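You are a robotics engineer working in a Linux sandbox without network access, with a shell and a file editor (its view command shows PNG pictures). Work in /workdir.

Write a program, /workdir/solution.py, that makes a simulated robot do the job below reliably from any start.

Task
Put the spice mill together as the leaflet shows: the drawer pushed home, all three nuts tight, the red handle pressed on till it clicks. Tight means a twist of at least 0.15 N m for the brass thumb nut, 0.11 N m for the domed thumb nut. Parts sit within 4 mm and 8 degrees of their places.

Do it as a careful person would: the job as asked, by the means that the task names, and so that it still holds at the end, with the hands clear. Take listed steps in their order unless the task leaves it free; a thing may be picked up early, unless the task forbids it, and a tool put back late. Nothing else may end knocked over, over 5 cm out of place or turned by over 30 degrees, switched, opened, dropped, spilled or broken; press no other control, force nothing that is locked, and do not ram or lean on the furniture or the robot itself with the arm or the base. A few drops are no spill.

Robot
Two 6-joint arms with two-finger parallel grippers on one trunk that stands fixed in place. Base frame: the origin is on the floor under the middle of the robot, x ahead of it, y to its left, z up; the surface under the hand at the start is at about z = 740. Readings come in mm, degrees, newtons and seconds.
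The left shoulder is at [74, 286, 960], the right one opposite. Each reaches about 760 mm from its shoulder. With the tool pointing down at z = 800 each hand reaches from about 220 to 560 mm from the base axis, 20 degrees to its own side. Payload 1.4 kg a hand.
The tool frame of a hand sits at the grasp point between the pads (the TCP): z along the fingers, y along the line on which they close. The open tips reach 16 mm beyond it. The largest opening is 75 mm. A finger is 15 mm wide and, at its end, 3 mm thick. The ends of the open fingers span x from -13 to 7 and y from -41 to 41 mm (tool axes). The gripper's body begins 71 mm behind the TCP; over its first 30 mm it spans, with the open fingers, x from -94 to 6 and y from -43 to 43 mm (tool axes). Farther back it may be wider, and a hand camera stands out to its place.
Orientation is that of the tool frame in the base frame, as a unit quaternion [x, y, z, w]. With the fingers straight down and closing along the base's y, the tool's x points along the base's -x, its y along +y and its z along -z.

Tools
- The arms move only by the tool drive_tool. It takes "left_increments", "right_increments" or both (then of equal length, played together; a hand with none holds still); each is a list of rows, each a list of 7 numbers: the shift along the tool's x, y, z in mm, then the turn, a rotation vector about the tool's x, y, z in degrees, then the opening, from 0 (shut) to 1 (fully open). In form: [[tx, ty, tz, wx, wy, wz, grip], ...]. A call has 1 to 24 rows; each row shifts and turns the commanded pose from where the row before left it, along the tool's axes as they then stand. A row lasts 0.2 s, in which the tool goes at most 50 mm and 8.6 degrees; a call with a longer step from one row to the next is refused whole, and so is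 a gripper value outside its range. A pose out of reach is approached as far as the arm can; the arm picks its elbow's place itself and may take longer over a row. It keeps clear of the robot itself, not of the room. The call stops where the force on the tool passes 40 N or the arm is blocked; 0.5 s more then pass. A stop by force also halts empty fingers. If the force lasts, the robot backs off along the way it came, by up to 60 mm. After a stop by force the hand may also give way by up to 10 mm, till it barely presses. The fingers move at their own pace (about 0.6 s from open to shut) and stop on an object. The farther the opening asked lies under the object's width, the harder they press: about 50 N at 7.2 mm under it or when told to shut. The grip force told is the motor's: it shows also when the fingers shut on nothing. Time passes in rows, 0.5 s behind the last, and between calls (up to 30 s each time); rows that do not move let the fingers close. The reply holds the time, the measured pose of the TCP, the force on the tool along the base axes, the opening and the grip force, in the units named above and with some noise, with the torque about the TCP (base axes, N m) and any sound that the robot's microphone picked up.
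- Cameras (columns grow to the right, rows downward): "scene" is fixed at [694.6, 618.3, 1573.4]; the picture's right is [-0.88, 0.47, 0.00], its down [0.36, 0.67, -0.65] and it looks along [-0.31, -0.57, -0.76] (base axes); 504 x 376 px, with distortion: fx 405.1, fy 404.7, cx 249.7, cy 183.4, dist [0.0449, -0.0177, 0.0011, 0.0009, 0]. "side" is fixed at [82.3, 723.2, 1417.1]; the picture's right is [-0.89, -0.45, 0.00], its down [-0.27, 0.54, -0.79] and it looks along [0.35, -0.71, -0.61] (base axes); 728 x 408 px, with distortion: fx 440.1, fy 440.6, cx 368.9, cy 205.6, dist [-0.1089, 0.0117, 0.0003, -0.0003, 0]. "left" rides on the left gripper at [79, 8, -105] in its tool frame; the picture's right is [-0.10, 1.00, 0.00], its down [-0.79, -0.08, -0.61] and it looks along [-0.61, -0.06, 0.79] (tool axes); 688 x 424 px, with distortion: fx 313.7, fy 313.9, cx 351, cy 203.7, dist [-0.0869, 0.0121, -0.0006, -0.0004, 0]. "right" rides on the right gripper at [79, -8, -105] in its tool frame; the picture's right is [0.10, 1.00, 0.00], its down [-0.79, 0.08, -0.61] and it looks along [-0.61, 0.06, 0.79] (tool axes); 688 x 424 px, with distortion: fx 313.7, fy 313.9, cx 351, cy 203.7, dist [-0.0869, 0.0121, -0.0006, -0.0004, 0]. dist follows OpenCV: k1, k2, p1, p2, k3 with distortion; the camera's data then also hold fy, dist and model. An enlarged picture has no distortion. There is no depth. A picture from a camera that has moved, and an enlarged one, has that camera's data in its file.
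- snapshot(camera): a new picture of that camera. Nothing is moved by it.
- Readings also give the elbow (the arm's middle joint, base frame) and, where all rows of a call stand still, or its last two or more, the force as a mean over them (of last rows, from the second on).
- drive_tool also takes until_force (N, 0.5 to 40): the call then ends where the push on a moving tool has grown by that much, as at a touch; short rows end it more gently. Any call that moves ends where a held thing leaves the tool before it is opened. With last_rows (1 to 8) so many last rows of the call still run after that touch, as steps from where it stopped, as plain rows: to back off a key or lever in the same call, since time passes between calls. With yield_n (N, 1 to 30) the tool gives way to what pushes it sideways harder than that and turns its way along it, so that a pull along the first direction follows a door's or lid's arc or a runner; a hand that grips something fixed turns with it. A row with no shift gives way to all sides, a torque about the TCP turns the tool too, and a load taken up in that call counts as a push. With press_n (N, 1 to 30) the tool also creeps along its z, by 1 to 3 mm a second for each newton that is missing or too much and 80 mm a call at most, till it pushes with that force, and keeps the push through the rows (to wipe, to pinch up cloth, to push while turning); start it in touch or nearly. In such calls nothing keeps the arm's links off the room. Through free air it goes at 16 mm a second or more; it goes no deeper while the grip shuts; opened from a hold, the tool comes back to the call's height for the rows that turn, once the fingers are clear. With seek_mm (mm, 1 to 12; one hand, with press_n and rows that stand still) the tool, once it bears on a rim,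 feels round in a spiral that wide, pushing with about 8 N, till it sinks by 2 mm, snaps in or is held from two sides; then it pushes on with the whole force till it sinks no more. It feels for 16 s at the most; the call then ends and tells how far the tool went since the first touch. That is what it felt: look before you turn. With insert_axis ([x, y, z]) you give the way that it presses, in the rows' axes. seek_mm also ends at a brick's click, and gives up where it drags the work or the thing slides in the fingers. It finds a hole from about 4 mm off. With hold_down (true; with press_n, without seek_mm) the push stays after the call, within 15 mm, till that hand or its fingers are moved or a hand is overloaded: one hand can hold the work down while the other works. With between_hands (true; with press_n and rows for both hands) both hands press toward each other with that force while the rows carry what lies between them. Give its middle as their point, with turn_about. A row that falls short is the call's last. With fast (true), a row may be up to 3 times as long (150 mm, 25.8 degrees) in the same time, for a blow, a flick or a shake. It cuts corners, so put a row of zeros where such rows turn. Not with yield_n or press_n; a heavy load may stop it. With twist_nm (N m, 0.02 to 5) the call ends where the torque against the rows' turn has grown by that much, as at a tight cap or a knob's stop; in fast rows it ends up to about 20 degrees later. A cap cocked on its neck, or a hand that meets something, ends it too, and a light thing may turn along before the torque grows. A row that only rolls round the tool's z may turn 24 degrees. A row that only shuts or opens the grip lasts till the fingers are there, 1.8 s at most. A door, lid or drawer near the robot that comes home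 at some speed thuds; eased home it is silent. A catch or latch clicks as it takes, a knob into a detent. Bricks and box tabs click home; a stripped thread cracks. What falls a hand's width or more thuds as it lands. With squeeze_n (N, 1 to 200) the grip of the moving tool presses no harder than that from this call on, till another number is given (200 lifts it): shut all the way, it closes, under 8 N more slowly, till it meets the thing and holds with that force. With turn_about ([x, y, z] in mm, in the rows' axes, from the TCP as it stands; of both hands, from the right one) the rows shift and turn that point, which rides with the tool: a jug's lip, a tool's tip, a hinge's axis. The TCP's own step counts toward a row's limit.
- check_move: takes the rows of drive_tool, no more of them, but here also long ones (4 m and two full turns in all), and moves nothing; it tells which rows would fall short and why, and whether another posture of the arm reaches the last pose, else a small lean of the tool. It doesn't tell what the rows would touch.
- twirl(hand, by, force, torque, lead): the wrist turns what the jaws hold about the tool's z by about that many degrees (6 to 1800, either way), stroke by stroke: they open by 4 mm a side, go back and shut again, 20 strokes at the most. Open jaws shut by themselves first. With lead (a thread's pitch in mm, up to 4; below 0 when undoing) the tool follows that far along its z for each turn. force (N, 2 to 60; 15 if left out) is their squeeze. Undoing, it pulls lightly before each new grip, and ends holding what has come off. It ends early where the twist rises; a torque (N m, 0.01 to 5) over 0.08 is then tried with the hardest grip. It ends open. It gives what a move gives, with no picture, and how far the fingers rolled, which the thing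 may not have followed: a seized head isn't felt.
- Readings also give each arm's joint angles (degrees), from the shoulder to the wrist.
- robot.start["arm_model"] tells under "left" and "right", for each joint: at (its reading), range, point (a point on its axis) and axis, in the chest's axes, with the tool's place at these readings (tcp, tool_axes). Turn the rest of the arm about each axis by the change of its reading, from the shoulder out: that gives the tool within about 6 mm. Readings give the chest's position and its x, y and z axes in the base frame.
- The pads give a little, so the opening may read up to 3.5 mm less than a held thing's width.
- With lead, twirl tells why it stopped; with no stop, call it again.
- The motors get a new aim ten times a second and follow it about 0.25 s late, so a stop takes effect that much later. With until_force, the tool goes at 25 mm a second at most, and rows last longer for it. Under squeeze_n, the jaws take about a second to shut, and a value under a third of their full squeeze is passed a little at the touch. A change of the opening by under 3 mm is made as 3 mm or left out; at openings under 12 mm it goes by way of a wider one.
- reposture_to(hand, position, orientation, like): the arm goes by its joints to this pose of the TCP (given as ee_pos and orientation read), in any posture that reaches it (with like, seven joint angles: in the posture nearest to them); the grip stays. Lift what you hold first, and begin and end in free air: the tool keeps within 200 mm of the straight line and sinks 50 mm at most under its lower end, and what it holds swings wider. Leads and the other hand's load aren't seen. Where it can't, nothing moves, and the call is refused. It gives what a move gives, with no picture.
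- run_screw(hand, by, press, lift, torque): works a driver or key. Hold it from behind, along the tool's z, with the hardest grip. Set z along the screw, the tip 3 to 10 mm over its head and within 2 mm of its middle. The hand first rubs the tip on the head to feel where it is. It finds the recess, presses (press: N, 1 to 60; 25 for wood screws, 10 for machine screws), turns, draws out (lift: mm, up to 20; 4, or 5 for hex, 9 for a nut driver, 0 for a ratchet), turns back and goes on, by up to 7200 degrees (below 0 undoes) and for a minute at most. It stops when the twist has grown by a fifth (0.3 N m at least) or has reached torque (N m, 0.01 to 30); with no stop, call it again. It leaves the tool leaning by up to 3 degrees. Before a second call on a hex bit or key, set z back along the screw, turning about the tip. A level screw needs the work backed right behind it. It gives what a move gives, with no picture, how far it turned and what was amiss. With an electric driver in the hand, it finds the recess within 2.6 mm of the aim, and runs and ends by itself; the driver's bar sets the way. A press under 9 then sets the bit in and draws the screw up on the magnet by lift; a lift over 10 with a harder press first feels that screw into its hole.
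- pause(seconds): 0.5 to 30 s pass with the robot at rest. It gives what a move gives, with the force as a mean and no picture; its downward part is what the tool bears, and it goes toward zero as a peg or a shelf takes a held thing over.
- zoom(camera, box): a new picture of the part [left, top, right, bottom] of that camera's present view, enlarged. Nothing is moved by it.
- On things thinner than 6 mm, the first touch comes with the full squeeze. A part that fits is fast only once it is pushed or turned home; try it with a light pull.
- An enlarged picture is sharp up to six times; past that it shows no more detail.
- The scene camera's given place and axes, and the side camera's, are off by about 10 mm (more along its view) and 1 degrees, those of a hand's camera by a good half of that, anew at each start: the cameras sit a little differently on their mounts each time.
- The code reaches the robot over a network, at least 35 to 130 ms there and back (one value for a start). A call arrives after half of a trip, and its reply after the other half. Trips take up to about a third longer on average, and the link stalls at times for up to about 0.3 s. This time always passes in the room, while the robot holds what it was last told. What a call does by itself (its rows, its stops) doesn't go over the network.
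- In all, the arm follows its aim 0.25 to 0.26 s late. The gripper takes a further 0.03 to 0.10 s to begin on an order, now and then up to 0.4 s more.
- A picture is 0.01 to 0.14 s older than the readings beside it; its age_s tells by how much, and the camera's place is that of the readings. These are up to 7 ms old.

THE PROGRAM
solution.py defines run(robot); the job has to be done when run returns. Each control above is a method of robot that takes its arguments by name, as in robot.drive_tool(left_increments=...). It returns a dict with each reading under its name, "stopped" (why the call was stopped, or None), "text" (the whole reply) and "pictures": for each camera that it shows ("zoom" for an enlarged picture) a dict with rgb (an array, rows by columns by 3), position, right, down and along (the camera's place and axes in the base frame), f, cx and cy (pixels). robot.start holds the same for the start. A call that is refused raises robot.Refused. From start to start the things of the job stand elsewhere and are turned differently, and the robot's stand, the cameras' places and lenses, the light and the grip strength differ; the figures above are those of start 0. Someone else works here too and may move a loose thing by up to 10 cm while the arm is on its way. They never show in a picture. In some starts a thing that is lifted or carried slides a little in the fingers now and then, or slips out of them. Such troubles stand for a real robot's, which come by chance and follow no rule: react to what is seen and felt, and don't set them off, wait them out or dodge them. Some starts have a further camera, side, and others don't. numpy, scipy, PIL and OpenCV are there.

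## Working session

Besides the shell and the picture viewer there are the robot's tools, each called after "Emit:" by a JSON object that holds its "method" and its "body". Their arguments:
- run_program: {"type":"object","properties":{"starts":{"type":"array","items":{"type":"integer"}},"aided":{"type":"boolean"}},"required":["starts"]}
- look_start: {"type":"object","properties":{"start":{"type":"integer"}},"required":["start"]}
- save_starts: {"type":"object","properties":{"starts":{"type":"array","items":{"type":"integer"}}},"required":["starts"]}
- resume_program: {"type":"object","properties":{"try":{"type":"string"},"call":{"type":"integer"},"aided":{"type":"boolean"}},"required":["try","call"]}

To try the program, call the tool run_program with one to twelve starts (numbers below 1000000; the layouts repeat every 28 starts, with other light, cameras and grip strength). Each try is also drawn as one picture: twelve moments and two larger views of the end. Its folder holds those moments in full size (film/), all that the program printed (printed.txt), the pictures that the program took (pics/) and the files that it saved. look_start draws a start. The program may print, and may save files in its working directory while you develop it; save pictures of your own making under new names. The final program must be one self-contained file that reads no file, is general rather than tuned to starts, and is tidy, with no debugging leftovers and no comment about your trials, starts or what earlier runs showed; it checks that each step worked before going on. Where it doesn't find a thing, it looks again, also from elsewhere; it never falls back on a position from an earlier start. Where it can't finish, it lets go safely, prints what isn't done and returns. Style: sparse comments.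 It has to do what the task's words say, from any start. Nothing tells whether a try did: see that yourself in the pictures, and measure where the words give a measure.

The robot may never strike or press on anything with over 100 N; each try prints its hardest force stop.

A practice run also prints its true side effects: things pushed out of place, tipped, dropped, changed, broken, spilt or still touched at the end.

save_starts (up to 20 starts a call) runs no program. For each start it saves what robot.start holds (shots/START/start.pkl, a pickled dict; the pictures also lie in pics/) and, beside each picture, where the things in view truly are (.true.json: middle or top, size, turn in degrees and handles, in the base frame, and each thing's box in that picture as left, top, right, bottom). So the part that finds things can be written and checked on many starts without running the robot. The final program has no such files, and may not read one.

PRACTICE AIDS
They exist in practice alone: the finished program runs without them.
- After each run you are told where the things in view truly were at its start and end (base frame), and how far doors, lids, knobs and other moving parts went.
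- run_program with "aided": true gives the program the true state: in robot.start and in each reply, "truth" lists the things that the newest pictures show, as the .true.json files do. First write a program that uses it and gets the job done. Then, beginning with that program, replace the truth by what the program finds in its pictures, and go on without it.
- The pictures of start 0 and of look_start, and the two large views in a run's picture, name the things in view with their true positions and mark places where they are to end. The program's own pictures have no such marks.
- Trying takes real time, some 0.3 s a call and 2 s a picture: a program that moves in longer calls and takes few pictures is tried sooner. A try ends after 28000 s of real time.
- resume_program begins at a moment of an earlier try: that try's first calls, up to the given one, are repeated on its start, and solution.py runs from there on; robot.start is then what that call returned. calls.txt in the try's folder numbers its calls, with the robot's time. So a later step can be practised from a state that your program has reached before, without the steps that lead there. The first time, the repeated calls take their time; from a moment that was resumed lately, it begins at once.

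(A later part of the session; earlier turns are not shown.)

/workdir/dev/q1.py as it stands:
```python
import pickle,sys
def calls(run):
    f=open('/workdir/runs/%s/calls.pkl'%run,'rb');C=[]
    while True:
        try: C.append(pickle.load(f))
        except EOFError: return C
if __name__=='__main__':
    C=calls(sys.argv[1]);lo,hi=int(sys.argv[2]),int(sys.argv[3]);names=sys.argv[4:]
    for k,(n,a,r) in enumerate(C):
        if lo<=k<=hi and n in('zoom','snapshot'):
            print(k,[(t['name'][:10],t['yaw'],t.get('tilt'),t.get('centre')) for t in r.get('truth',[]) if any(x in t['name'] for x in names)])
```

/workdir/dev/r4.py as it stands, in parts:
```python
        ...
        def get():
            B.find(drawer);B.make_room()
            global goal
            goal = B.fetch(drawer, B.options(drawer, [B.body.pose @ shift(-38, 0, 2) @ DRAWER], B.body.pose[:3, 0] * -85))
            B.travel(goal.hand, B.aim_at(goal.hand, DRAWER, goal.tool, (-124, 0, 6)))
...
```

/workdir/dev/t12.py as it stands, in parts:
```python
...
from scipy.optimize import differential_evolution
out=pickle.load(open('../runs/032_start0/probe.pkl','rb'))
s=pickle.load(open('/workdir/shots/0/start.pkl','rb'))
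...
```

```bash
cd /workdir; ls runs/039_start121 runs/039_start121/film | head -60 | tr '\n' ' '
```

```text
runs/039_start121: calls.pkl calls.txt d0048_001.jpg d0064_002.jpg d0073_003.jpg d0077_004.jpg d0092_005.jpg d0092_006.jpg d0092_007.jpg d0092_008.jpg d0092_009.jpg d0092_010.jpg d0092_011.jpg d0099_012.jpg d0113_013.jpg d0120_014.jpg d0125_015.jpg d0129_016.jpg d0133_017.jpg d0139_018.jpg d0142_019.jpg d0150_020.jpg d0155_021.jpg d0159_022.jpg d0166_023.jpg d0168_024.jpg d0176_025.jpg d0181_026.jpg d0185_027.jpg d0189_028.jpg d0197_029.jpg d0199_030.jpg d0206_031.jpg d0211_032.jpg d0211_033.jpg d0215_034.jpg d0215_035.jpg d0219_036.jpg d0219_037.jpg d0229_038.jpg d0231_039.jpg d0239_040.jpg d0244_041.jpg d0248_042.jpg d0254_043.jpg d0256_044.jpg d0264_045.jpg d0269_046.jpg d0273_047.jpg d0279_048.jpg d0346_049.jpg d0354_050.jpg d0362_051.jpg d0367_052.jpg d0373_053.jpg d0455_054.jpg d0459_055.jpg d0466_056.jpg d0471_057.jpg 
```

View /workdir/runs/039_start121/film.png

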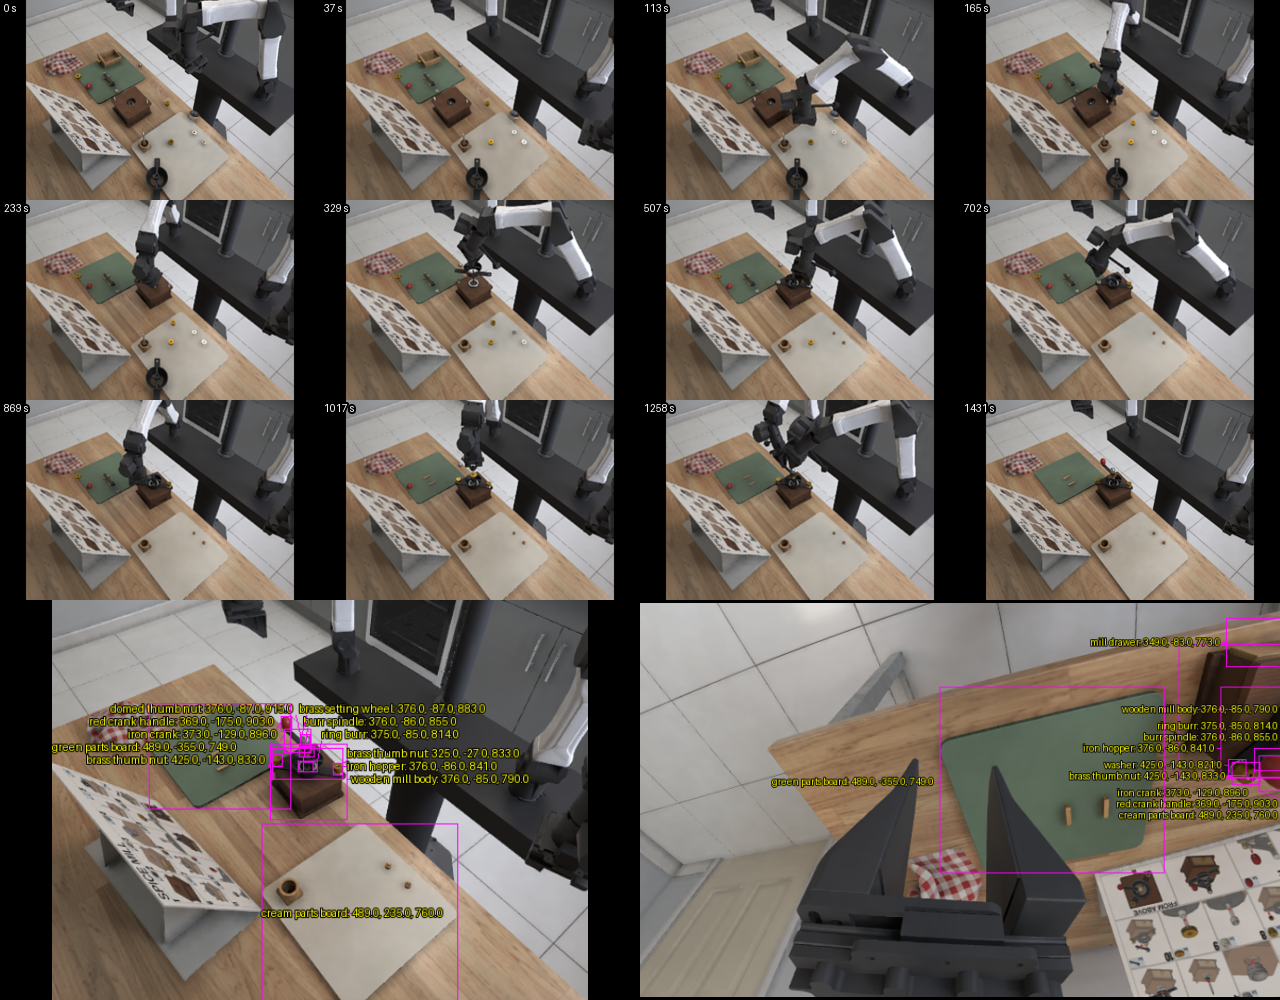

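```bash
cd /workdir; cat dev/dbg.py | head -18; cat dev/aid.py | head -30; for d in runs/039_start*; do echo "$d: $(awk '/===== step 9/,/===== step 10/' $d/out.txt | grep stroke | tail -1 | cut -d']' -f2) | $(awk '/===== step 11/,/===== step 12/' $d/out.txt | grep stroke | tail -1| cut -d']' -f2) | $(awk '/===== step 17/,/===== step 18/' $d/out.txt | grep -E 'stroke [0-9]|TELL|truth|rel' | tail -5 | cut -d']' -f2 | cut -c1-24 | tr '\n' ';')"; done
```

```text
import os as _os, traceback as _tb, sys as _sys
_N=[0]
def DEBUG(view,items,text):
    im=view.rgb.copy()
    for n,(shape,T) in enumerate(items):
        try: e=Edges(view,shape,T,[s.at(t) for m,(s,t) in enumerate(items) if m!=n],spacing=7,most=1000)
        except Exception: continue
        for u in e.uv: cv2.circle(im,tuple(int(v) for v in np.round(u*16)),14,[(0,255,0),(255,0,255),(0,255,255)][n%3],-1,cv2.LINE_AA,4)
    c=_LOG[1].calls if _LOG[1] else 0
    cv2.putText(im,'%d %s'%(c,text),(3,18),0,.7,(255,255,0),2,cv2.LINE_AA)
    _N[0]+=1;cv2.imwrite('d%04d_%03d.jpg'%(c,_N[0]),im[...,::-1])
def WHERE():
    return ' < '.join('%s:%d'%(f.name,f.lineno) for f in _tb.extract_tb(_sys.exc_info()[2])[::-1][:6])
def TELL(B,hand):
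    if not _LOG[1] or not _LOG[1].truth: return
    p=B.parts['domed nut'];hand.look(p.corners(p.pose),90)
    T={t['name'][:6]:t for t in _LOG[1].truth}
    if 'domed ' in T and 'burr s' in T: note('rel',wrap(T['domed ']['yaw']-T['burr s']['yaw']),'spindle',T['burr s']['yaw'],[(t['yaw'],t['tilt']) for n,t in T.items() if n in ('iron c','wooden')])
# development only: fills the bench from the truth
NAMES={'wooden mill body':('body',90,(-1,0)),'mill drawer':('drawer',90,(-36.5,0)),'ring burr':('ring burr',0,(0,0)),'burr spindle':('spindle',0,(0,0)),'iron hopper':('hopper',0,(0,0)),
 'white spacer':('spacer',0,(0,0)),'brass setting wheel':('wheel',0,(0,0)),'iron crank':('crank',0,(-42.5,0)),'domed thumb nut':('domed nut',0,(0,0)),'red crank handle':('handle',0,(0,0)),
 'washer':('washer',0,(0,0)),'brass thumb nut':('brass nut',0,(0,0))}
def from_truth(B,things,G=np.eye(4)):
    seen=set();bd={}
    for t in things:
        if 'board' in t['name']: bd[t['name'][0]]=G@standing([*t['centre'][:2],750],wrap(t['yaw'],90));continue
        if t['name'] not in NAMES: continue
        n,dy,o=NAMES[t['name']]
        if n in('washer','brass nut'): n=('second ' if n in seen else 'first ')+n;seen.add(n.split(' ',1)[1])
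        p=B.parts[n];c=np.array(t['centre'],float)
        if t['tilt']>45: p.pose=G@lying(p,c-UP*p.radius,t['yaw'])
        else: p.pose=G@standing(np.r_[c[:2],t['foot_top_z'][0] if t['tilt']<4 else c[2]-p.height/2],t['yaw']+dy)@shift(*o)
        p.tilt=t['tilt']
    B.set_boards(bd['g'],bd['c'])
def shot_truth(s):
    import json,glob
    T={}
    for f in glob.glob(f'/workdir/shots/{s}/pics/*.true.json'):
        for t in json.load(open(f))['things']: T[t['name'],round(t['centre'][0]),round(t['centre'][1])]=t
    return list(T.values())
runs/039_start113:  stroke 20 2182.45 0.21 0.23 |  stroke 17 2174.41 0.34 0.21 |  stroke 1 11.68 [-0.6  0; stroke 2 2.21 [0.8 0.8 ; stroke 3 2.48 [0.7 0.6 ; rel 156.0 spindle 177.0;
runs/039_start114:  stroke 12 2189.42 0.28 0.2 |  stroke 15 2178.23 0.26 0.26 |  stroke 1 22.55 [ 0.5 -1; stroke 2 2.6 [-0.8 -1.3; stroke 3 2.05 [-0.5 -1.; rel -101.0 spindle 177.;
runs/039_start115:  stroke 17 2166.11 0.24 0.09 |  stroke 17 2171.82 0.29 0.19 |  stroke 1 19.67 [ 0.4 -0; stroke 2 3.19 [-0.4 -0.; stroke 3 3.06 [-1.5  0.; rel 151.0 spindle -179.;
runs/039_start116:  stroke 18 2176.47 0.3 0.17 |  stroke 20 2173.29 0.25 0.15 |  stroke 1 29.09 [-0.9 -1; stroke 2 3.07 [-0.7 -2.; stroke 3 1.65 [-0.6 -1.; rel -38.0 spindle 174.0;
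runs/039_start121:  stroke 12 2179.62 0.26 0.25 |  stroke 18 2171.3 0.36 0.2 |  stroke 1 12.76 [-0.3  0; stroke 2 3.0 [ 0.2 -0.5; stroke 3 1.77 [-0.9 -0.; rel -1.0 spindle 175.0 ;
runs/039_start129:  stroke 12 2180.01 0.3 0.2 |  stroke 18 2154.99 0.32 0.21 |  stroke 1 12.25 [-0.5 -0; stroke 2 6.24 [ 0.  -0.; stroke 3 3.27 [-1.6 -1.; rel 120.0 spindle 176.0;
runs/039_start130:  stroke 20 2190.12 0.28 0.22 |  stroke 19 2164.8 0.27 0.16 |  stroke 1 13.07 [ 1.  -0; stroke 2 5.63 [0.8 2.2 ; stroke 3 6.47 [0.5 0.5 ; rel -85.0 spindle -153.;
runs/039_start132:  stroke 19 2184.72 0.27 0.26 |  stroke 19 2176.5 0.21 0.21 |  stroke 1 10.16 [-0.7 -0; stroke 2 3.26 [-0.1 -0.; stroke 3 4.63 [-0.2 -0.; rel 160.0 spindle 177.0;
runs/039_start134:  stroke 23 2180.95 0.32 0.23 |  stroke 18 2182.92 0.2 0.12 |  stroke 1 25.38 [-1.6 -1; stroke 2 2.3 [-1.1 -0.6; stroke 3 2.35 [-0.9 -0.; rel -125.0 spindle 177.;
runs/039_start135:  stroke 11 2174.89 0.26 0.27 |  stroke 15 2171.64 0.29 0.23 |  stroke 1 25.74 [-1.  -0; stroke 2 2.3 [-0.3  0.5; stroke 3 1.88 [0.  0.8 ; rel 151.0 spindle 146.0;
runs/039_start136:  stroke 20 2173.38 0.24 0.25 |  stroke 16 2217.17 0.34 0.27 |  stroke 1 12.79 [-0.2 -0; stroke 2 4.8 [ 0.2 -1.3; stroke 3 6.79 [ 0.5 -2.; rel 100.0 spindle 176.0;
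runs/039_start137:  stroke 17 2175.21 0.2 0.27 |  stroke 17 2156.49 0.21 0.07 |  stroke 1 28.14 [ 0.1 -1; stroke 2 2.17 [-0.4 -1.; stroke 3 2.68 [ 0.2 -1.; rel 152.0 spindle -154.;
```

```bash
cd /workdir; cat src/b_calib.py; sed -n 1,60p src/c_fit.py
```

```text
# ---------------------------------------------------------------- self-calibration

def table_features(view):
    """Features of the picture as it would look from straight above: table places, rays and descriptors."""
    scale, side, margin = 0.9, 267, 27
    clear, places, descriptors = view.clear(8), [], []
    logs = np.log(cv2.cvtColor(view.rgb, cv2.COLOR_RGB2GRAY).astype(np.float32) + 10)
    ticks = np.arange(-margin, side + margin, scale)
    inner = np.outer(*[(ticks >= 0) & (ticks < side)] * 2)
    sift = cv2.SIFT_create(900, contrastThreshold=0.02)
    for tile in itertools.product(side * np.array([-1.5, -0.5, 0.5]), repeat=2):
        corner = view.pose[:2, 3] + 120 * unit(view.pose[:2, 2]) + tile
        x, y = np.meshgrid(ticks + corner[0], ticks + corner[1])
        uv = view.project(np.dstack([x, y, np.full_like(x, TABLE)]))
        mask = cv2.erode(view.sample(clear, uv) * view.inside(uv), np.ones((11, 11)))
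        mask *= inner & (np.hypot(x - view.pose[0, 3], y - view.pose[1, 3]) < 460)
        grey = view.sample(logs, uv)
        grey = cv2.GaussianBlur(grey, (0, 0), 1) - cv2.GaussianBlur(grey, (0, 0), 9)
        grey = (128 + 100 * np.tanh(grey / 0.06)).astype(np.uint8)
        points = [cv2.KeyPoint(*at, size, 0, 0, octave) for at, (size, octave) in
                  {k.pt: (k.size, k.octave) for k in sift.detect(grey, mask)}.items()]
        if points:
            points, described = sift.compute(grey, points)
            places += [np.array(k.pt) * scale - margin + corner for k in points]
            descriptors.append(described.astype(np.uint8))
    return np.float32(places), view.rays(view.project(np.c_[places, np.full(len(places), TABLE)])), np.vstack(descriptors)


def match_views(views):
    """Pairs of rays that meet on the table: (first view, second view, first ray, second ray)."""
    features = [table_features(v) for v in views]
    random, found = np.random.default_rng(0), []
    for i, j in itertools.combinations(range(len(views)), 2):
        (xa, ra, da), (xb, rb, db) = features[i], features[j]
        reach = 45 if views[i].hand is views[j].hand else 72
        near = np.all([np.abs(p[:, None] - q) < reach for p, q in zip(np.int16(xa.T), np.int16(xb.T))], axis=0)
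        unlike, best = cv2.batchDistance(da, db, cv2.CV_32F, K=2, mask=near.view(np.uint8))
        a = np.flatnonzero((unlike[:, 0] < 0.75 * unlike[:, 1]) & (best[:, 1] >= 0))
        if len(a) < 15:
            continue
        agree = cv2.findHomography(xa[a], xb[best[a, 0]], cv2.RANSAC, 2.5)[1]
        if agree is not None and agree.sum() >= 15:
            a = random.permutation(a[agree.ravel() > 0])[:50]
            found.append((np.full(len(a), i), np.full(len(a), j), ra[a], rb[best[a, 0]]))
    if len(found) < len(views):
        raise Trouble('the table shows too little to calibrate the arms on')
    return [np.concatenate(column) for column in zip(*found)]


def transfer_error(A, B, a, b, height):
    """How far each ray of A, followed to the table, misses its ray in B (pixels), and the other way round."""
    def miss(A, B, a, b):
        ray = np.einsum('nij,nj->ni', A[:, :3, :3], a)
        spot = A[:, :3, 3] + ray * (height - A[:, 2, 3:]) / ray[:, 2:]
        seen = np.einsum('nji,nj->ni', B[:, :3, :3], spot - B[:, :3, 3])
        return (seen[:, :2] / seen[:, 2:] - b[:, :2]) * 314
    return np.c_[miss(A, B, a, b), miss(B, A, b, a)]


def calibrate(hands, views):
    """Finds the joints' offsets and sag that make all views of the table agree."""
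    first, second, a, b = match_views(views)
    count, own = len(views), 21
    spread = np.r_[np.tile([2, 1, 1, 1.5, 2.5, 3, 1, 0.5, 1, 0.15, 0.15, 0.01, 0.1, 0.06, 0.08, 3, 3, 3, 0.4, 0.8, 0.01], len(hands)),
                   np.tile([0.15, 0.25, 0.25, 0.25, 0.05, 0.05, 0.05], count)]
    extra = own * len(hands)

    def camera(x, k):
        hand = views[k].hand
        mine, each = x[own * hands.index(hand):][:own], x[extra + 7 * k:][:7]
        hand.offsets, hand.tip = mine[:6], twist(mine[6:12])
        hand.sag = np.r_[0, mine[12:15] + (0.45, 0.25, 0.73), 0.9, 0]
        hand.root = frame(hand.kin.base) @ twist(mine[15:]) @ frame(-hand.kin.base)
        return hand.true(views[k].reading, each[0]) @ hand.camera @ twist(each[1:])

    x = np.zeros(len(spread))
    nudges = [twist(1e-3 * e) for e in np.eye(6)]
    for scale in (40, 20, 10, 6, 4, 3, 2, 1.5, 1.5, 1.5):
        poses = np.array([camera(x, k) for k in range(count)])
        chain = np.zeros((count, 6, len(x)))
        for k in range(count):
            start = own * hands.index(views[k].hand)
            for n in (*range(start, start + own), *range(extra + 7 * k, extra + 7 * k + 7)):
                change = inv(poses[k]) @ camera(x + 1e-2 * (np.arange(len(x)) == n), k)
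                chain[k, :, n] = np.r_[change[:3, 3], rotvec(change)] * 1e2
        A, B = poses[first], poses[second]
        error = transfer_error(A, B, a, b, TABLE)
        slopes = np.stack([transfer_error(A @ d, B, a, b, TABLE) for d in nudges] +
                          [transfer_error(A, B @ d, a, b, TABLE) for d in nudges], axis=2)
        slopes = (slopes - error[..., None]) * 1e3
        weight = 0.1 / (1 + (error ** 2).sum(1) / scale ** 2) ** 2
        index = np.c_[first[:, None] * 6 + np.arange(6), second[:, None] * 6 + np.arange(6)]
        H, g = np.zeros((6 * count, 6 * count)), np.zeros(6 * count)
        np.add.at(H, (index[:, :, None], index[:, None]), np.einsum('nki,nkj,n->nij', slopes, slopes, weight))
        np.add.at(g, index, np.einsum('nki,nk,n->ni', slopes, error, weight))
        chain = chain.reshape(6 * count, -1)
        x = x - np.linalg.solve(chain.T @ H @ chain + np.diag(spread ** -2.0), chain.T @ g + x / spread ** 2)
    for k, view in enumerate(views):
        view.hand.locate(view, camera(x, k))
    good = np.linalg.norm(error, axis=1) < 2.5
    note('calib', round(good.mean(), 2), good.sum(), x[:extra].reshape(2, -1), x[extra:].reshape(-1, 7).std(0))
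    if good.mean() < 0.4:
        raise Trouble('the views of the table do not agree')


def find_mount(hand, view):
    """Finds where the camera sits from a picture of the open fingers. Tells whether they showed."""
    view.pose, view.blocks = hand.nominal, []
    fingers, seen = fit(Shape(*finger_pair(view.width), crease=180), [view], np.eye(4), (5, 4, 6, 0.4, 0.4, 0.4))
    hand.camera = inv(fingers) @ hand.nominal
    return seen > 0.6


# ---------------------------------------------------------------- fitting shapes to pictures

def loft(rings, T=np.eye(4)):
    """Mesh through anticlockwise rings of points that run up the outside and down the inside."""
    count, sides = np.shape(rings)[:2]
    here = np.arange(count * sides)
    beside = here - here % sides + (here + 1) % sides
    faces = np.r_[np.c_[here, beside, beside + sides], np.c_[here, beside + sides, here + sides]]
    return apply(T, np.reshape(rings, (-1, 3))), faces % len(here)


def solid(rings, T=np.eye(4)):
    ends = [np.broadcast_to(np.mean(ring, axis=0), np.shape(ring)) for ring in (rings[0], rings[-1])]
    return loft([ends[0], *rings, ends[1]], T)


def lathe(profile, T=np.eye(4), sides=28):
    """Round mesh with the given (radius, height) profile."""
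    circle = np.array([direction(360 * k / sides) for k in range(sides)]) * (1 + 3.3 / sides ** 2)
    return loft([circle * r + UP * z for r, z in profile], T)


def block(x, y, z, corner=0.0, inset=None, T=np.eye(4)):
    """Box with rounded upright edges. With insets, one for each height in z, its walls follow that profile."""
    def ring(height, inset):
        radius = max(corner - inset, 0.01)
        return [(x[i] + (1 - 2 * i) * (inset + radius), y[j] + (1 - 2 * j) * (inset + radius), height) + radius * direction(90 * k + a)
                for k, (i, j) in enumerate(((1, 1), (0, 1), (0, 0), (1, 0))) for a in ((0, 30, 60, 90) if corner else (45,))]
    return solid([ring(*level) for level in zip(z, inset or (0, 0))], T)


class Shape:
    """A triangle mesh that knows which of its edges show from where."""

    def __init__(self, *pieces, crease=38):
        starts = np.cumsum([0] + [len(points) for points, _ in pieces])
        self.points = np.vstack([points for points, _ in pieces])
        faces = np.vstack([faces + start for (_, faces), start in zip(pieces, starts)])
        a, b, c = self.points[faces.T]
        normals = np.cross(b - a, c - a)
        real = np.linalg.norm(normals, axis=1) > 1e-6
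        self.faces, self.normals = faces[real], unit(normals[real])
        ends = np.sort(self.faces[:, [0, 1, 1, 2, 2, 0]].reshape(-1, 2), axis=1)
        order = np.lexsort(ends.T)
        pair = np.flatnonzero((ends[order[1:]] == ends[order[:-1]]).all(1))
        self.edges, self.sides = ends[order[pair]], np.c_[order[pair], order[pair + 1]] // 3
        self.sharp = np.prod(self.normals[self.sides], axis=1).sum(1) < np.cos(np.radians(crease))

    def at(self, T):
        return apply(T, self.points), self.faces

    def outline(self, eye, spacing):
        """Evenly spaced spots on the edges that face the eye: their edges' ends and how far along they lie."""
        facing = (((eye - self.points[self.faces[:, 0]]) * self.normals).sum(1) > 0)[self.sides]
        ends = self.edges[(facing[:, 0] != facing[:, 1]) | self.sharp & facing[:, 0]]
        a, b = unit(self.points[ends.T] - eye)
        length = np.r_[0, np.cumsum(np.linalg.norm(a - b, axis=1) + 1e-9)]
        spots = np.interp(np.arange(spacing / 2, length[-1], spacing), length, np.arange(len(length)))
```

```bash
cd /workdir/dev; cat > t_.py <<'E'
import glob,re,numpy as np
from q1 import calls
for d in sorted(glob.glob('/workdir/runs/039_start*')):
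    run=d.split('/')[-1];C=calls(run);L=open(d+'/out.txt').read().split('\n')
    st={int(m[2]):int(m[1]) for l in L if (m:=re.match(r'\[(\d+) \d+s\] ===== step (\d+)',l))}
    def truths(lo,hi): return [r['truth'] for n,a,r in C[lo:hi+1] if n in('zoom','snapshot') and r.get('truth')]
    out=[]
    for s in (9,11):
        tw=[[float(x) for x in m.groups()] for l in L if (m:=re.match(r'\[(\d+) \d+s\] stroke \d+ (\S+) (\S+) (\S+)$',l)) and st[s]<=int(m[1])<=st[s+1]]
        T0=truths(st[s],st[s+1])[0];T1=truths(st[s],st[s+1])[-1]
        n0=max((t for t in T0 if t['name'].startswith('brass thumb')),key=lambda t:t['centre'][2]);n1=min((t for t in T1 if t['name'].startswith('brass thumb')),key=lambda t:np.hypot(*(np.array(t['centre'])-n0['centre'])[:2]))
        b=[next(t['yaw'] for t in T if t['name'].startswith('wooden')) for T in (T0,T1)]
        ex=(n0['yaw']-n1['yaw']-b[0]+b[1]+180)%360-180
        tw=np.array(tw);out.append('ex %4.0f z %.0f>%.0f turned %.0f base %.2f last %s ft %.2f/%.2f'%(ex,n0['centre'][2],n1['centre'][2],tw[-1,1],np.median(tw[:-2,2]),tw[-3:,2],np.median(tw[:-2,3]),tw[-1,3]))
    print(run[4:],' | '.join(out))
E
python3 t_.py
```

```text
start113 ex   25 z 839>833 turned 2182 base -0.01 last [0.03 0.03 0.21] ft 0.02/0.23 | ex   20 z 839>833 turned 2174 base 0.03 last [0.02 0.04 0.34] ft 0.02/0.21
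start114 ex   21 z 839>833 turned 2189 base -0.01 last [ 0.05 -0.16  0.28] ft 0.03/0.20 | ex   20 z 839>833 turned 2178 base 0.01 last [-0.03  0.04  0.26] ft 0.02/0.26
start115 ex   18 z 839>833 turned 2166 base 0.00 last [0.08 0.01 0.24] ft 0.03/0.09 | ex   21 z 839>833 turned 2172 base 0.04 last [0.   0.   0.29] ft 0.03/0.19
start116 ex   24 z 839>833 turned 2176 base 0.03 last [0.04 0.02 0.3 ] ft 0.00/0.17 | ex   11 z 839>833 turned 2173 base 0.03 last [0.11 0.13 0.25] ft 0.01/0.15
start121 ex   25 z 839>833 turned 2180 base 0.01 last [-0.03  0.02  0.26] ft 0.02/0.25 | ex   19 z 839>833 turned 2171 base 0.02 last [0.02 0.02 0.36] ft 0.04/0.20
start129 ex   22 z 839>833 turned 2180 base 0.02 last [0.02 0.01 0.3 ] ft 0.02/0.20 | ex   19 z 839>833 turned 2155 base 0.03 last [0.02 0.05 0.32] ft 0.04/0.21
start130 ex   23 z 839>833 turned 2190 base -0.02 last [-0.03  0.06  0.28] ft 0.01/0.22 | ex   13 z 839>833 turned 2165 base 0.05 last [0.11 0.12 0.27] ft 0.02/0.16
start132 ex   29 z 839>833 turned 2185 base 0.00 last [0.12 0.17 0.27] ft 0.02/0.26 | ex   17 z 839>833 turned 2176 base 0.03 last [0.1  0.01 0.21] ft 0.01/0.21
start134 ex   26 z 839>833 turned 2181 base 0.02 last [0.02 0.07 0.32] ft 0.02/0.23 | ex   11 z 839>833 turned 2183 base 0.02 last [0.02 0.02 0.2 ] ft 0.03/0.12
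start135 ex   24 z 839>833 turned 2175 base -0.01 last [-0.05 -0.02  0.26] ft 0.02/0.27 | ex   21 z 839>833 turned 2172 base 0.02 last [-0.02  0.    0.29] ft 0.02/0.23
start136 ex   24 z 839>833 turned 2173 base 0.01 last [-0.02 -0.01  0.24] ft 0.03/0.25 | ex   26 z 839>833 turned 2217 base 0.03 last [0.15 0.09 0.34] ft 0.04/0.27
start137 ex   21 z 839>833 turned 2175 base 0.00 last [0.05 0.02 0.2 ] ft 0.03/0.27 | ex    2 z 839>833 turned 2156 base 0.04 last [0.02 0.12 0.21] ft 0.02/0.07
```

```bash
cd /workdir/dev; cat > t_.py <<'E'
import glob,re,numpy as np
from q1 import calls
w=lambda a:(a+180)%360-180
for d in sorted(glob.glob('/workdir/runs/039_start*')):
    run=d.split('/')[-1];C=calls(run);L=open(d+'/out.txt').read().split('\n')
    st={int(m[2]):int(m[1]) for l in L if (m:=re.match(r'\[(\d+) \d+s\] ===== step (\d+)',l))};st[21]=len(C)
    def rel(lo,hi):
        R=[]
        for n,a,r in C[lo:hi+1]:
            if n in('zoom','snapshot') and r.get('truth'):
                T={t['name'][:6]:t for t in r['truth']}
                if 'domed ' in T and 'burr s' in T: R.append((T['domed ']['yaw']-T['burr s']['yaw'],T['domed ']['centre'][2]))
        return R
    r0=rel(st[15],st[16])[-1]
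    tq=[(k,r['left_ft_torque'][2]) for k,(n,a,r) in enumerate(C) if st[17]<k<st[18] and a and a.get('twist_nm')]
    print(run[4:],r0,[[round(w(r0[0]-r[0])) for r in (rel(st[s],st[s+1]) or [])][-1:] for s in (16,17,18,19,20)],[t for _,t in tq], [C[k][2]['stopped'][-60:] for k,_ in tq[-1:]])
E
python3 t_.py; cat r4.py | head -40; ls ../runs | grep -v _start | head; ls -d ../runs/0[12]*_start* | tr '\n' ' ' | sed 's#../runs/##g'
```

```text
start113 (149.0, 921.0) [[-21], [-7], [-6], [-7], [-7]] [0.02, 0.0, -0.02] ['the amount asked; the commanded pose is now the measured one']
start114 (257.0, 921.0) [[-20], [-2], [-3], [-3], [-3]] [0.06, -0.08, 0.01] ['the amount asked; the commanded pose is now the measured one']
start115 (141.0, 921.0) [[-22], [-10], [-9], [-10], [-10]] [-0.02, -0.11, -0.1] ['the amount asked; the commanded pose is now the measured one']
start116 (-42.0, 921.0) [[-21], [-4], [-4], [-4], [-4]] [0.05, 0.01, -0.03] ['the amount asked; the commanded pose is now the measured one']
start121 (-6.0, 921.0) [[-21], [-5], [-5], [-4], [-4]] [0.07, 0.0, 0.0] ['the amount asked; the commanded pose is now the measured one']
start129 (111.0, 921.0) [[-21], [-9], [-10], [-10], [-10]] [0.1, 0.0, -0.07] ['the amount asked; the commanded pose is now the measured one']
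start130 (268.0, 921.0) [[-21], [-7], [-7], [-7], [-7]] [0.02, -0.03, -0.03] ['the amount asked; the commanded pose is now the measured one']
start132 (151.0, 921.0) [[-20], [-9], [-8], [-9], [-9]] [0.04, -0.01, 0.01] ['the amount asked; the commanded pose is now the measured one']
start134 (233.0, 921.0) [[-22], [-2], [-2], [-3], [-3]] [0.04, 0.04, 0.02] ['the amount asked; the commanded pose is now the measured one']
start135 (144.0, 921.0) [[-22], [-7], [-7], [-7], [-7]] [-0.05, -0.06, -0.04] ['the amount asked; the commanded pose is now the measured one']
start136 (93.0, 921.0) [[-21], [-7], [-7], [-8], [-8]] [-0.02, -0.02, -0.05] ['the amount asked; the commanded pose is now the measured one']
start137 (148.0, 921.0) [[-20], [-4], [-4], [-4], [-4]] [0.07, -0.06, -0.08] ['the amount asked; the commanded pose is now the measured one']
def run(robot):
    _pk.dump(dict(robot.start),open('start.pkl','wb'))
    robot=_LOG[1]=Recorder(robot)
    try:
        B=Assembler(robot);B.attempt(B.survey,(),3)
        drawer=B.parts['drawer']
        def get():
            B.find(drawer);B.make_room()
            global goal
            goal = B.fetch(drawer, B.options(drawer, [B.body.pose @ shift(-38, 0, 2) @ DRAWER], B.body.pose[:3, 0] * -85))
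            B.travel(goal.hand, B.aim_at(goal.hand, DRAWER, goal.tool, (-124, 0, 6)))
        B.attempt(get,(),4)
        hand, like = goal.hand, goal.tool
        for err,k in ((0,1),(0,2),(3.5,1),(3.5,2),(-3.5,1),(-3.5,2),(0,0)):
            for x, first in ((-114, True), (-108, False)):
                hand.settle(B.line_up(hand, DRAWER, like, (x, 0, 4), first))
            P=B.body.pose;B.set_mill(P@shift(y=err))
            x=B.lead_drawer(hand,like,ENTRIES[k]);B.set_mill(P)
            note('RESULT',err,k,x,B.lead_drawer(hand,like,((-80,0,0,0),)) if x>-95.5 else None)
            B.lead_drawer(hand, like, ((-104, 0, 1, 0), (-124, 0, 5, 0)))
    except Exception: note(_tb.format_exc());print('CRASH')
010_start1 010_start3 010_start8 011_start1 012_start1 013_start1 014_start1 015_start1 016_start1 017_start1 018_start1 019_start1 020_start1 021_start1 022_start1 023_start1 024_start1 025_start1 026_start1 027_start1 028_start0 028_start1 028_start10 028_start11 028_start2 028_start3 028_start4 028_start5 028_start6 028_start7 028_start8 028_start9 029_start1 
```

```bash
cd /workdir; ls -d runs/030* runs/027*; grep -v "mill \[\|regain\|load \|above\|sink" runs/030_start*/out.txt | cut -c1-170 | tail -60
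```

```text
runs/027_start1
runs/030_start1
[653 1515s] crank 0.74 -105.45 [ -0.16   0.01 147.18] droop 1.18 2
[653 1515s] hold 34 1.42
[655 1518s] crank 0.76 -105.46 [ -0.18   0.04 147.2 ] droop 2.38 2
[660 1529s] held 13.2 [ -3.28  -0.77 -10.24] [ 1.6  1.4 15.7]
[660 1529s] strokes left 50 -32 60
[664 1539s] P 22 [ 1.1  0.7 15.1] 13.2 [ 411.21 -245.99  880.53]
[668 1546s] rel 134.0 spindle 149.0 [(-89.0, 0), (-91.0, 8)]
[670 1548s] >> drive_tool stopped in row 3 (left hand): the torque grew by the amount asked; the commanded pose is now the measured one
[670 1548s] stroke 0.2 True 2.52 0.01 0.05
[672 1550s] rel 134.0 spindle 149.0 [(-89.0, 0), (-91.0, 6)]
[673 1554s] P 30 [ 0.9  0.2 26.2] 13.2 [ 407.42 -247.14  874.32]
[677 1561s] rel 134.0 spindle 88.0 [(-89.0, 0), (-92.0, 9)]
[679 1563s] >> drive_tool stopped in row 3 (left hand): the torque grew by the amount asked; the commanded pose is now the measured one
[679 1563s] stroke 0.2 True 3.88 0.0 -0.04
[681 1565s] rel 134.0 spindle 88.0 [(-89.0, 0), (-92.0, 6)]
[687 1577s] === state 17 cpu 4
[687 1577s] ===== step 18 put the handle on
[689 1580s] crank 0.75 -92.45 [  0.03  -0.1  147.59] droop 3.79 2
[689 1580s] route handle right -50 2.11 2.26 True [ 411.02 -241.69  890.83] 1.0
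[691 1586s] examine handle [0.79] [ 388.93 -334.1   763.96] [-1.14 -1.28  0.74] -0.0
[696 1595s] pick handle right -50 off [ 0.71 -1.41  2.47] width 24.6
[719 1638s] on mill handle 0.21 [ -3.87 -88.14 151.22] [-0.24 -0.01 -0.06]
[723 1644s] on mill handle 0.64 [ -6.59 -88.25 148.42] [ 0.41 -4.49 -0.71]
[723 1644s] on mill handle 0.17 [ -4.51 -88.44 154.23] [-0.05 -1.06 -0.19]
[723 1644s] on mill handle 0.19 [ -3.4  -88.24 169.03] [-0.05  0.41  0.09]
[723 1644s] === state 18 cpu 9
[723 1644s] ===== step 19 press the handle home
[725 1648s] crank 0.64 -95.16 [  0.1   -0.28 147.52] droop 3.82 2
[729 1655s] press 10 9 [ 398.3  -244.8   902.53] [1.1 0.1 5.5]
[730 1657s] press 10 12 [ 396.58 -244.48  901.23] [0.  0.7 6.1]
[731 1658s] press 10 15 [ 394.61 -244.52  899.66] [1.2 0.8 9.3]
[732 1660s] press 10 18 [ 392.19 -244.16  898.75] [ 1.   1.8 12.2]
[733 1661s] >> drive_tool heard: snap
[733 1661s] press 10 21 [ 389.79 -243.12  897.24] [ 1.   1.3 14.2]
[738 1674s] swung [-15.97   0.05  -4.96] [-3.3  0.1 -2. ]
[741 1678s] === state 19 cpu 10
[741 1678s] ===== step 20 turn the crank to its place
[743 1680s] crank 0.65 -98.13 [  0.2   -0.1  147.89] droop 5.71 2
[745 1683s] crank 0.59 -97.62 [  0.06  -0.14 147.69] droop 3.96 2
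[752 1698s] swung [-7.81 -0.81 -4.67] [-1.3  0.5 -2.8]
[757 1704s] crank 0.69 -93.19 [  0.06  -0.11 147.56] droop 3.87 2
[759 1706s] crank 0.61 -93.51 [  0.11  -0.12 147.43] droop 3.64 2
[766 1722s] swung [-4.46 -0.92 -4.18] [-1.1 -0.6 -2.1]
[771 1727s] crank 0.68 -89.48 [  0.07  -0.09 147.59] droop 3.53 2
[771 1727s] === state 20 cpu 15
[771 1727s] ===== step 21 check the drawer and clear the hands
[775 1734s] on mill drawer 0.67 [-63.3   -0.31  12.11] [ 0.09 -1.19  0.35]
[775 1734s] on mill drawer 0.67 [-63.36  -0.27  12.14] [ 0.14 -1.21  0.41]
[775 1734s] on mill drawer 0.67 [-63.46  -0.26  12.11] [ 0.15 -1.05  0.49]
[775 1734s] on mill drawer 0.51 [-66.61   0.19  12.42] [-0.3   2.76 -0.67]
[775 1734s] on mill drawer 0.17 [-94.22   0.23  12.07] [ 0.61 -0.89  0.5 ]
[775 1734s] on mill drawer 0.19 [-98.5    0.24  12.13] [-0.7  -2.67 -0.94]
[775 1734s] on mill drawer 0.25 [-107.73   -0.24   11.91] [-0.27  2.65 -0.65]
[776 1740s] === state 21 cpu 18
```

```bash
cd /workdir; grep -v "mill \[\|regain\|load \|above\|sink" runs/027_start*/out.txt | cut -c1-170 | head -60; for r in 014 015 016 017 018 019 020; do echo "## $r $(grep -c . runs/${r}_start1/out.txt) $(grep -i -c 'crack' runs/${r}_start1/out.txt)"; done
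```

```text
[666 1334s] held [ 2.9  1.8 17.3] [ -2.95  -2.39 -13.51]
[668 1337s] probe -0.07 -0.6 0.19
[671 1342s] rel 136.0 [('wooden', [428.0, -162.0, 790.0], -90.0, 0), ('burr s', [428.0, -163.0, 855.0], -63.0, 2), ('iron c', [427.0, -206.0, 894.0], -91.0, 8), ('red cr'
[673 1344s] probe 0.38 0.49 -0.04
[676 1349s] rel 135.0 [('wooden', [428.0, -162.0, 790.0], -90.0, 0), ('burr s', [428.0, -163.0, 855.0], -118.0, 2), ('iron c', [427.0, -206.0, 894.0], -92.0, 8), ('red cr
[678 1352s] probe 0.29 0.48 -0.07
[681 1356s] rel 135.0 [('wooden', [428.0, -162.0, 790.0], -90.0, 0), ('burr s', [427.0, -163.0, 855.0], -177.0, 2), ('iron c', [427.0, -207.0, 893.0], -92.0, 8), ('red cr
[686 1362s] rel 136.0 [('wooden', [428.0, -162.0, 790.0], -90.0, 0), ('burr s', [427.0, -163.0, 855.0], -179.0, 2), ('iron c', [428.0, -206.0, 895.0], -90.0, 6), ('red cr
[691 1371s] mill 0.71 [-1.   -1.91 -0.15] [-0.09  0.22  1.43]
[691 1371s] crank 0.75 -89.92 [  0.43  -0.1  147.63] -0.07 [0.22 0.27 0.23 0.32 0.37 0.75 0.75 0.72 0.48 0.34]
[691 1371s] === state tight
[691 1371s] route handle right 90 3.61 0.62 False [358.36 -25.41 753.07] 0.0
[693 1384s] inspect handle 0.86 [21.36 -2.19  0.57] [ 0.1  -0.01 89.57]
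[693 1384s] route handle right -60 1.62 2.92 True [ 412.85 -259.49  889.97] 1.0
[695 1389s] inspect handle 0.87 [0.52 1.17 1.37] [-0.18 -0.23  0.18]
[700 1398s] pick handle right -60 off [ 1.98 -0.48  2.04] [ 1.74 -0.78  1.43] width 24.6 [-0.3 -0.6  0.2]
[703 1406s] mill 0.66 [-1.34 -1.04 -0.56] [-0.09  0.28 -0.02]
[708 1416s] mill 0.57 [-0.35  0.64  0.16] [-0.06  0.09 -0.08]
[709 1418s] down 10 [ 1.08 -0.24 11.1 ] [ 0.4 -0.4  0.4]
[710 1419s] down 6 [-0.04 -0.14  5.95] [0.5 0.7 0.8]
[711 1420s] down 2 [ 0.48 -0.07  1.83] [-0.1  0.7  0.6]
[712 1420s] rel 136.0 [('wooden', [428.0, -162.0, 790.0], -90.0, 0), ('burr s', [427.0, -163.0, 855.0], -180.0, 1), ('iron c', [428.0, -206.0, 896.0], -90.0, 5), ('red cr
[713 1422s] press 3 [-1.5   0.27 -4.  ] [ 0.  -0.6  1.8] 24.6
[714 1423s] press 6 [-2.34 -0.3  -5.95] [ 0.4 -1.   4.9] 24.6
[715 1424s] press 9 [-3.13 -0.71 -7.99] [0.3 0.2 6.2] 24.6
[716 1425s] press 12 [-4.18 -1.28 -9.37] [-0.9 -0.2  9.3] 24.6
[717 1427s] press 15 [ -4.49  -0.76 -11.1 ] [ 0.6 -0.3 11.1] 24.6
[718 1428s] press 18 [ -5.59  -1.6  -12.54] [-0.2 -0.7 14.5] 24.6
[719 1429s] >> drive_tool heard: snap
[719 1429s] press 21 [ -5.58  -1.4  -14.48] [ 1.3 -0.2 15.7] 24.6
[720 1430s] press 24 [ -5.64  -1.41 -15.9 ] [ 1.2  0.3 18.8] 24.6
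[721 1430s] rel 135.0 [('wooden', [428.0, -162.0, 790.0], -90.0, 0), ('burr s', [427.0, -163.0, 855.0], 177.0, 2), ('iron c', [425.0, -207.0, 893.0], -93.0, 8), ('red cr'
## 014 11 0
## 015 24 0
## 016 48 0
## 017 55 0
## 018 101 0
## 019 28 0
## 020 63 0
```

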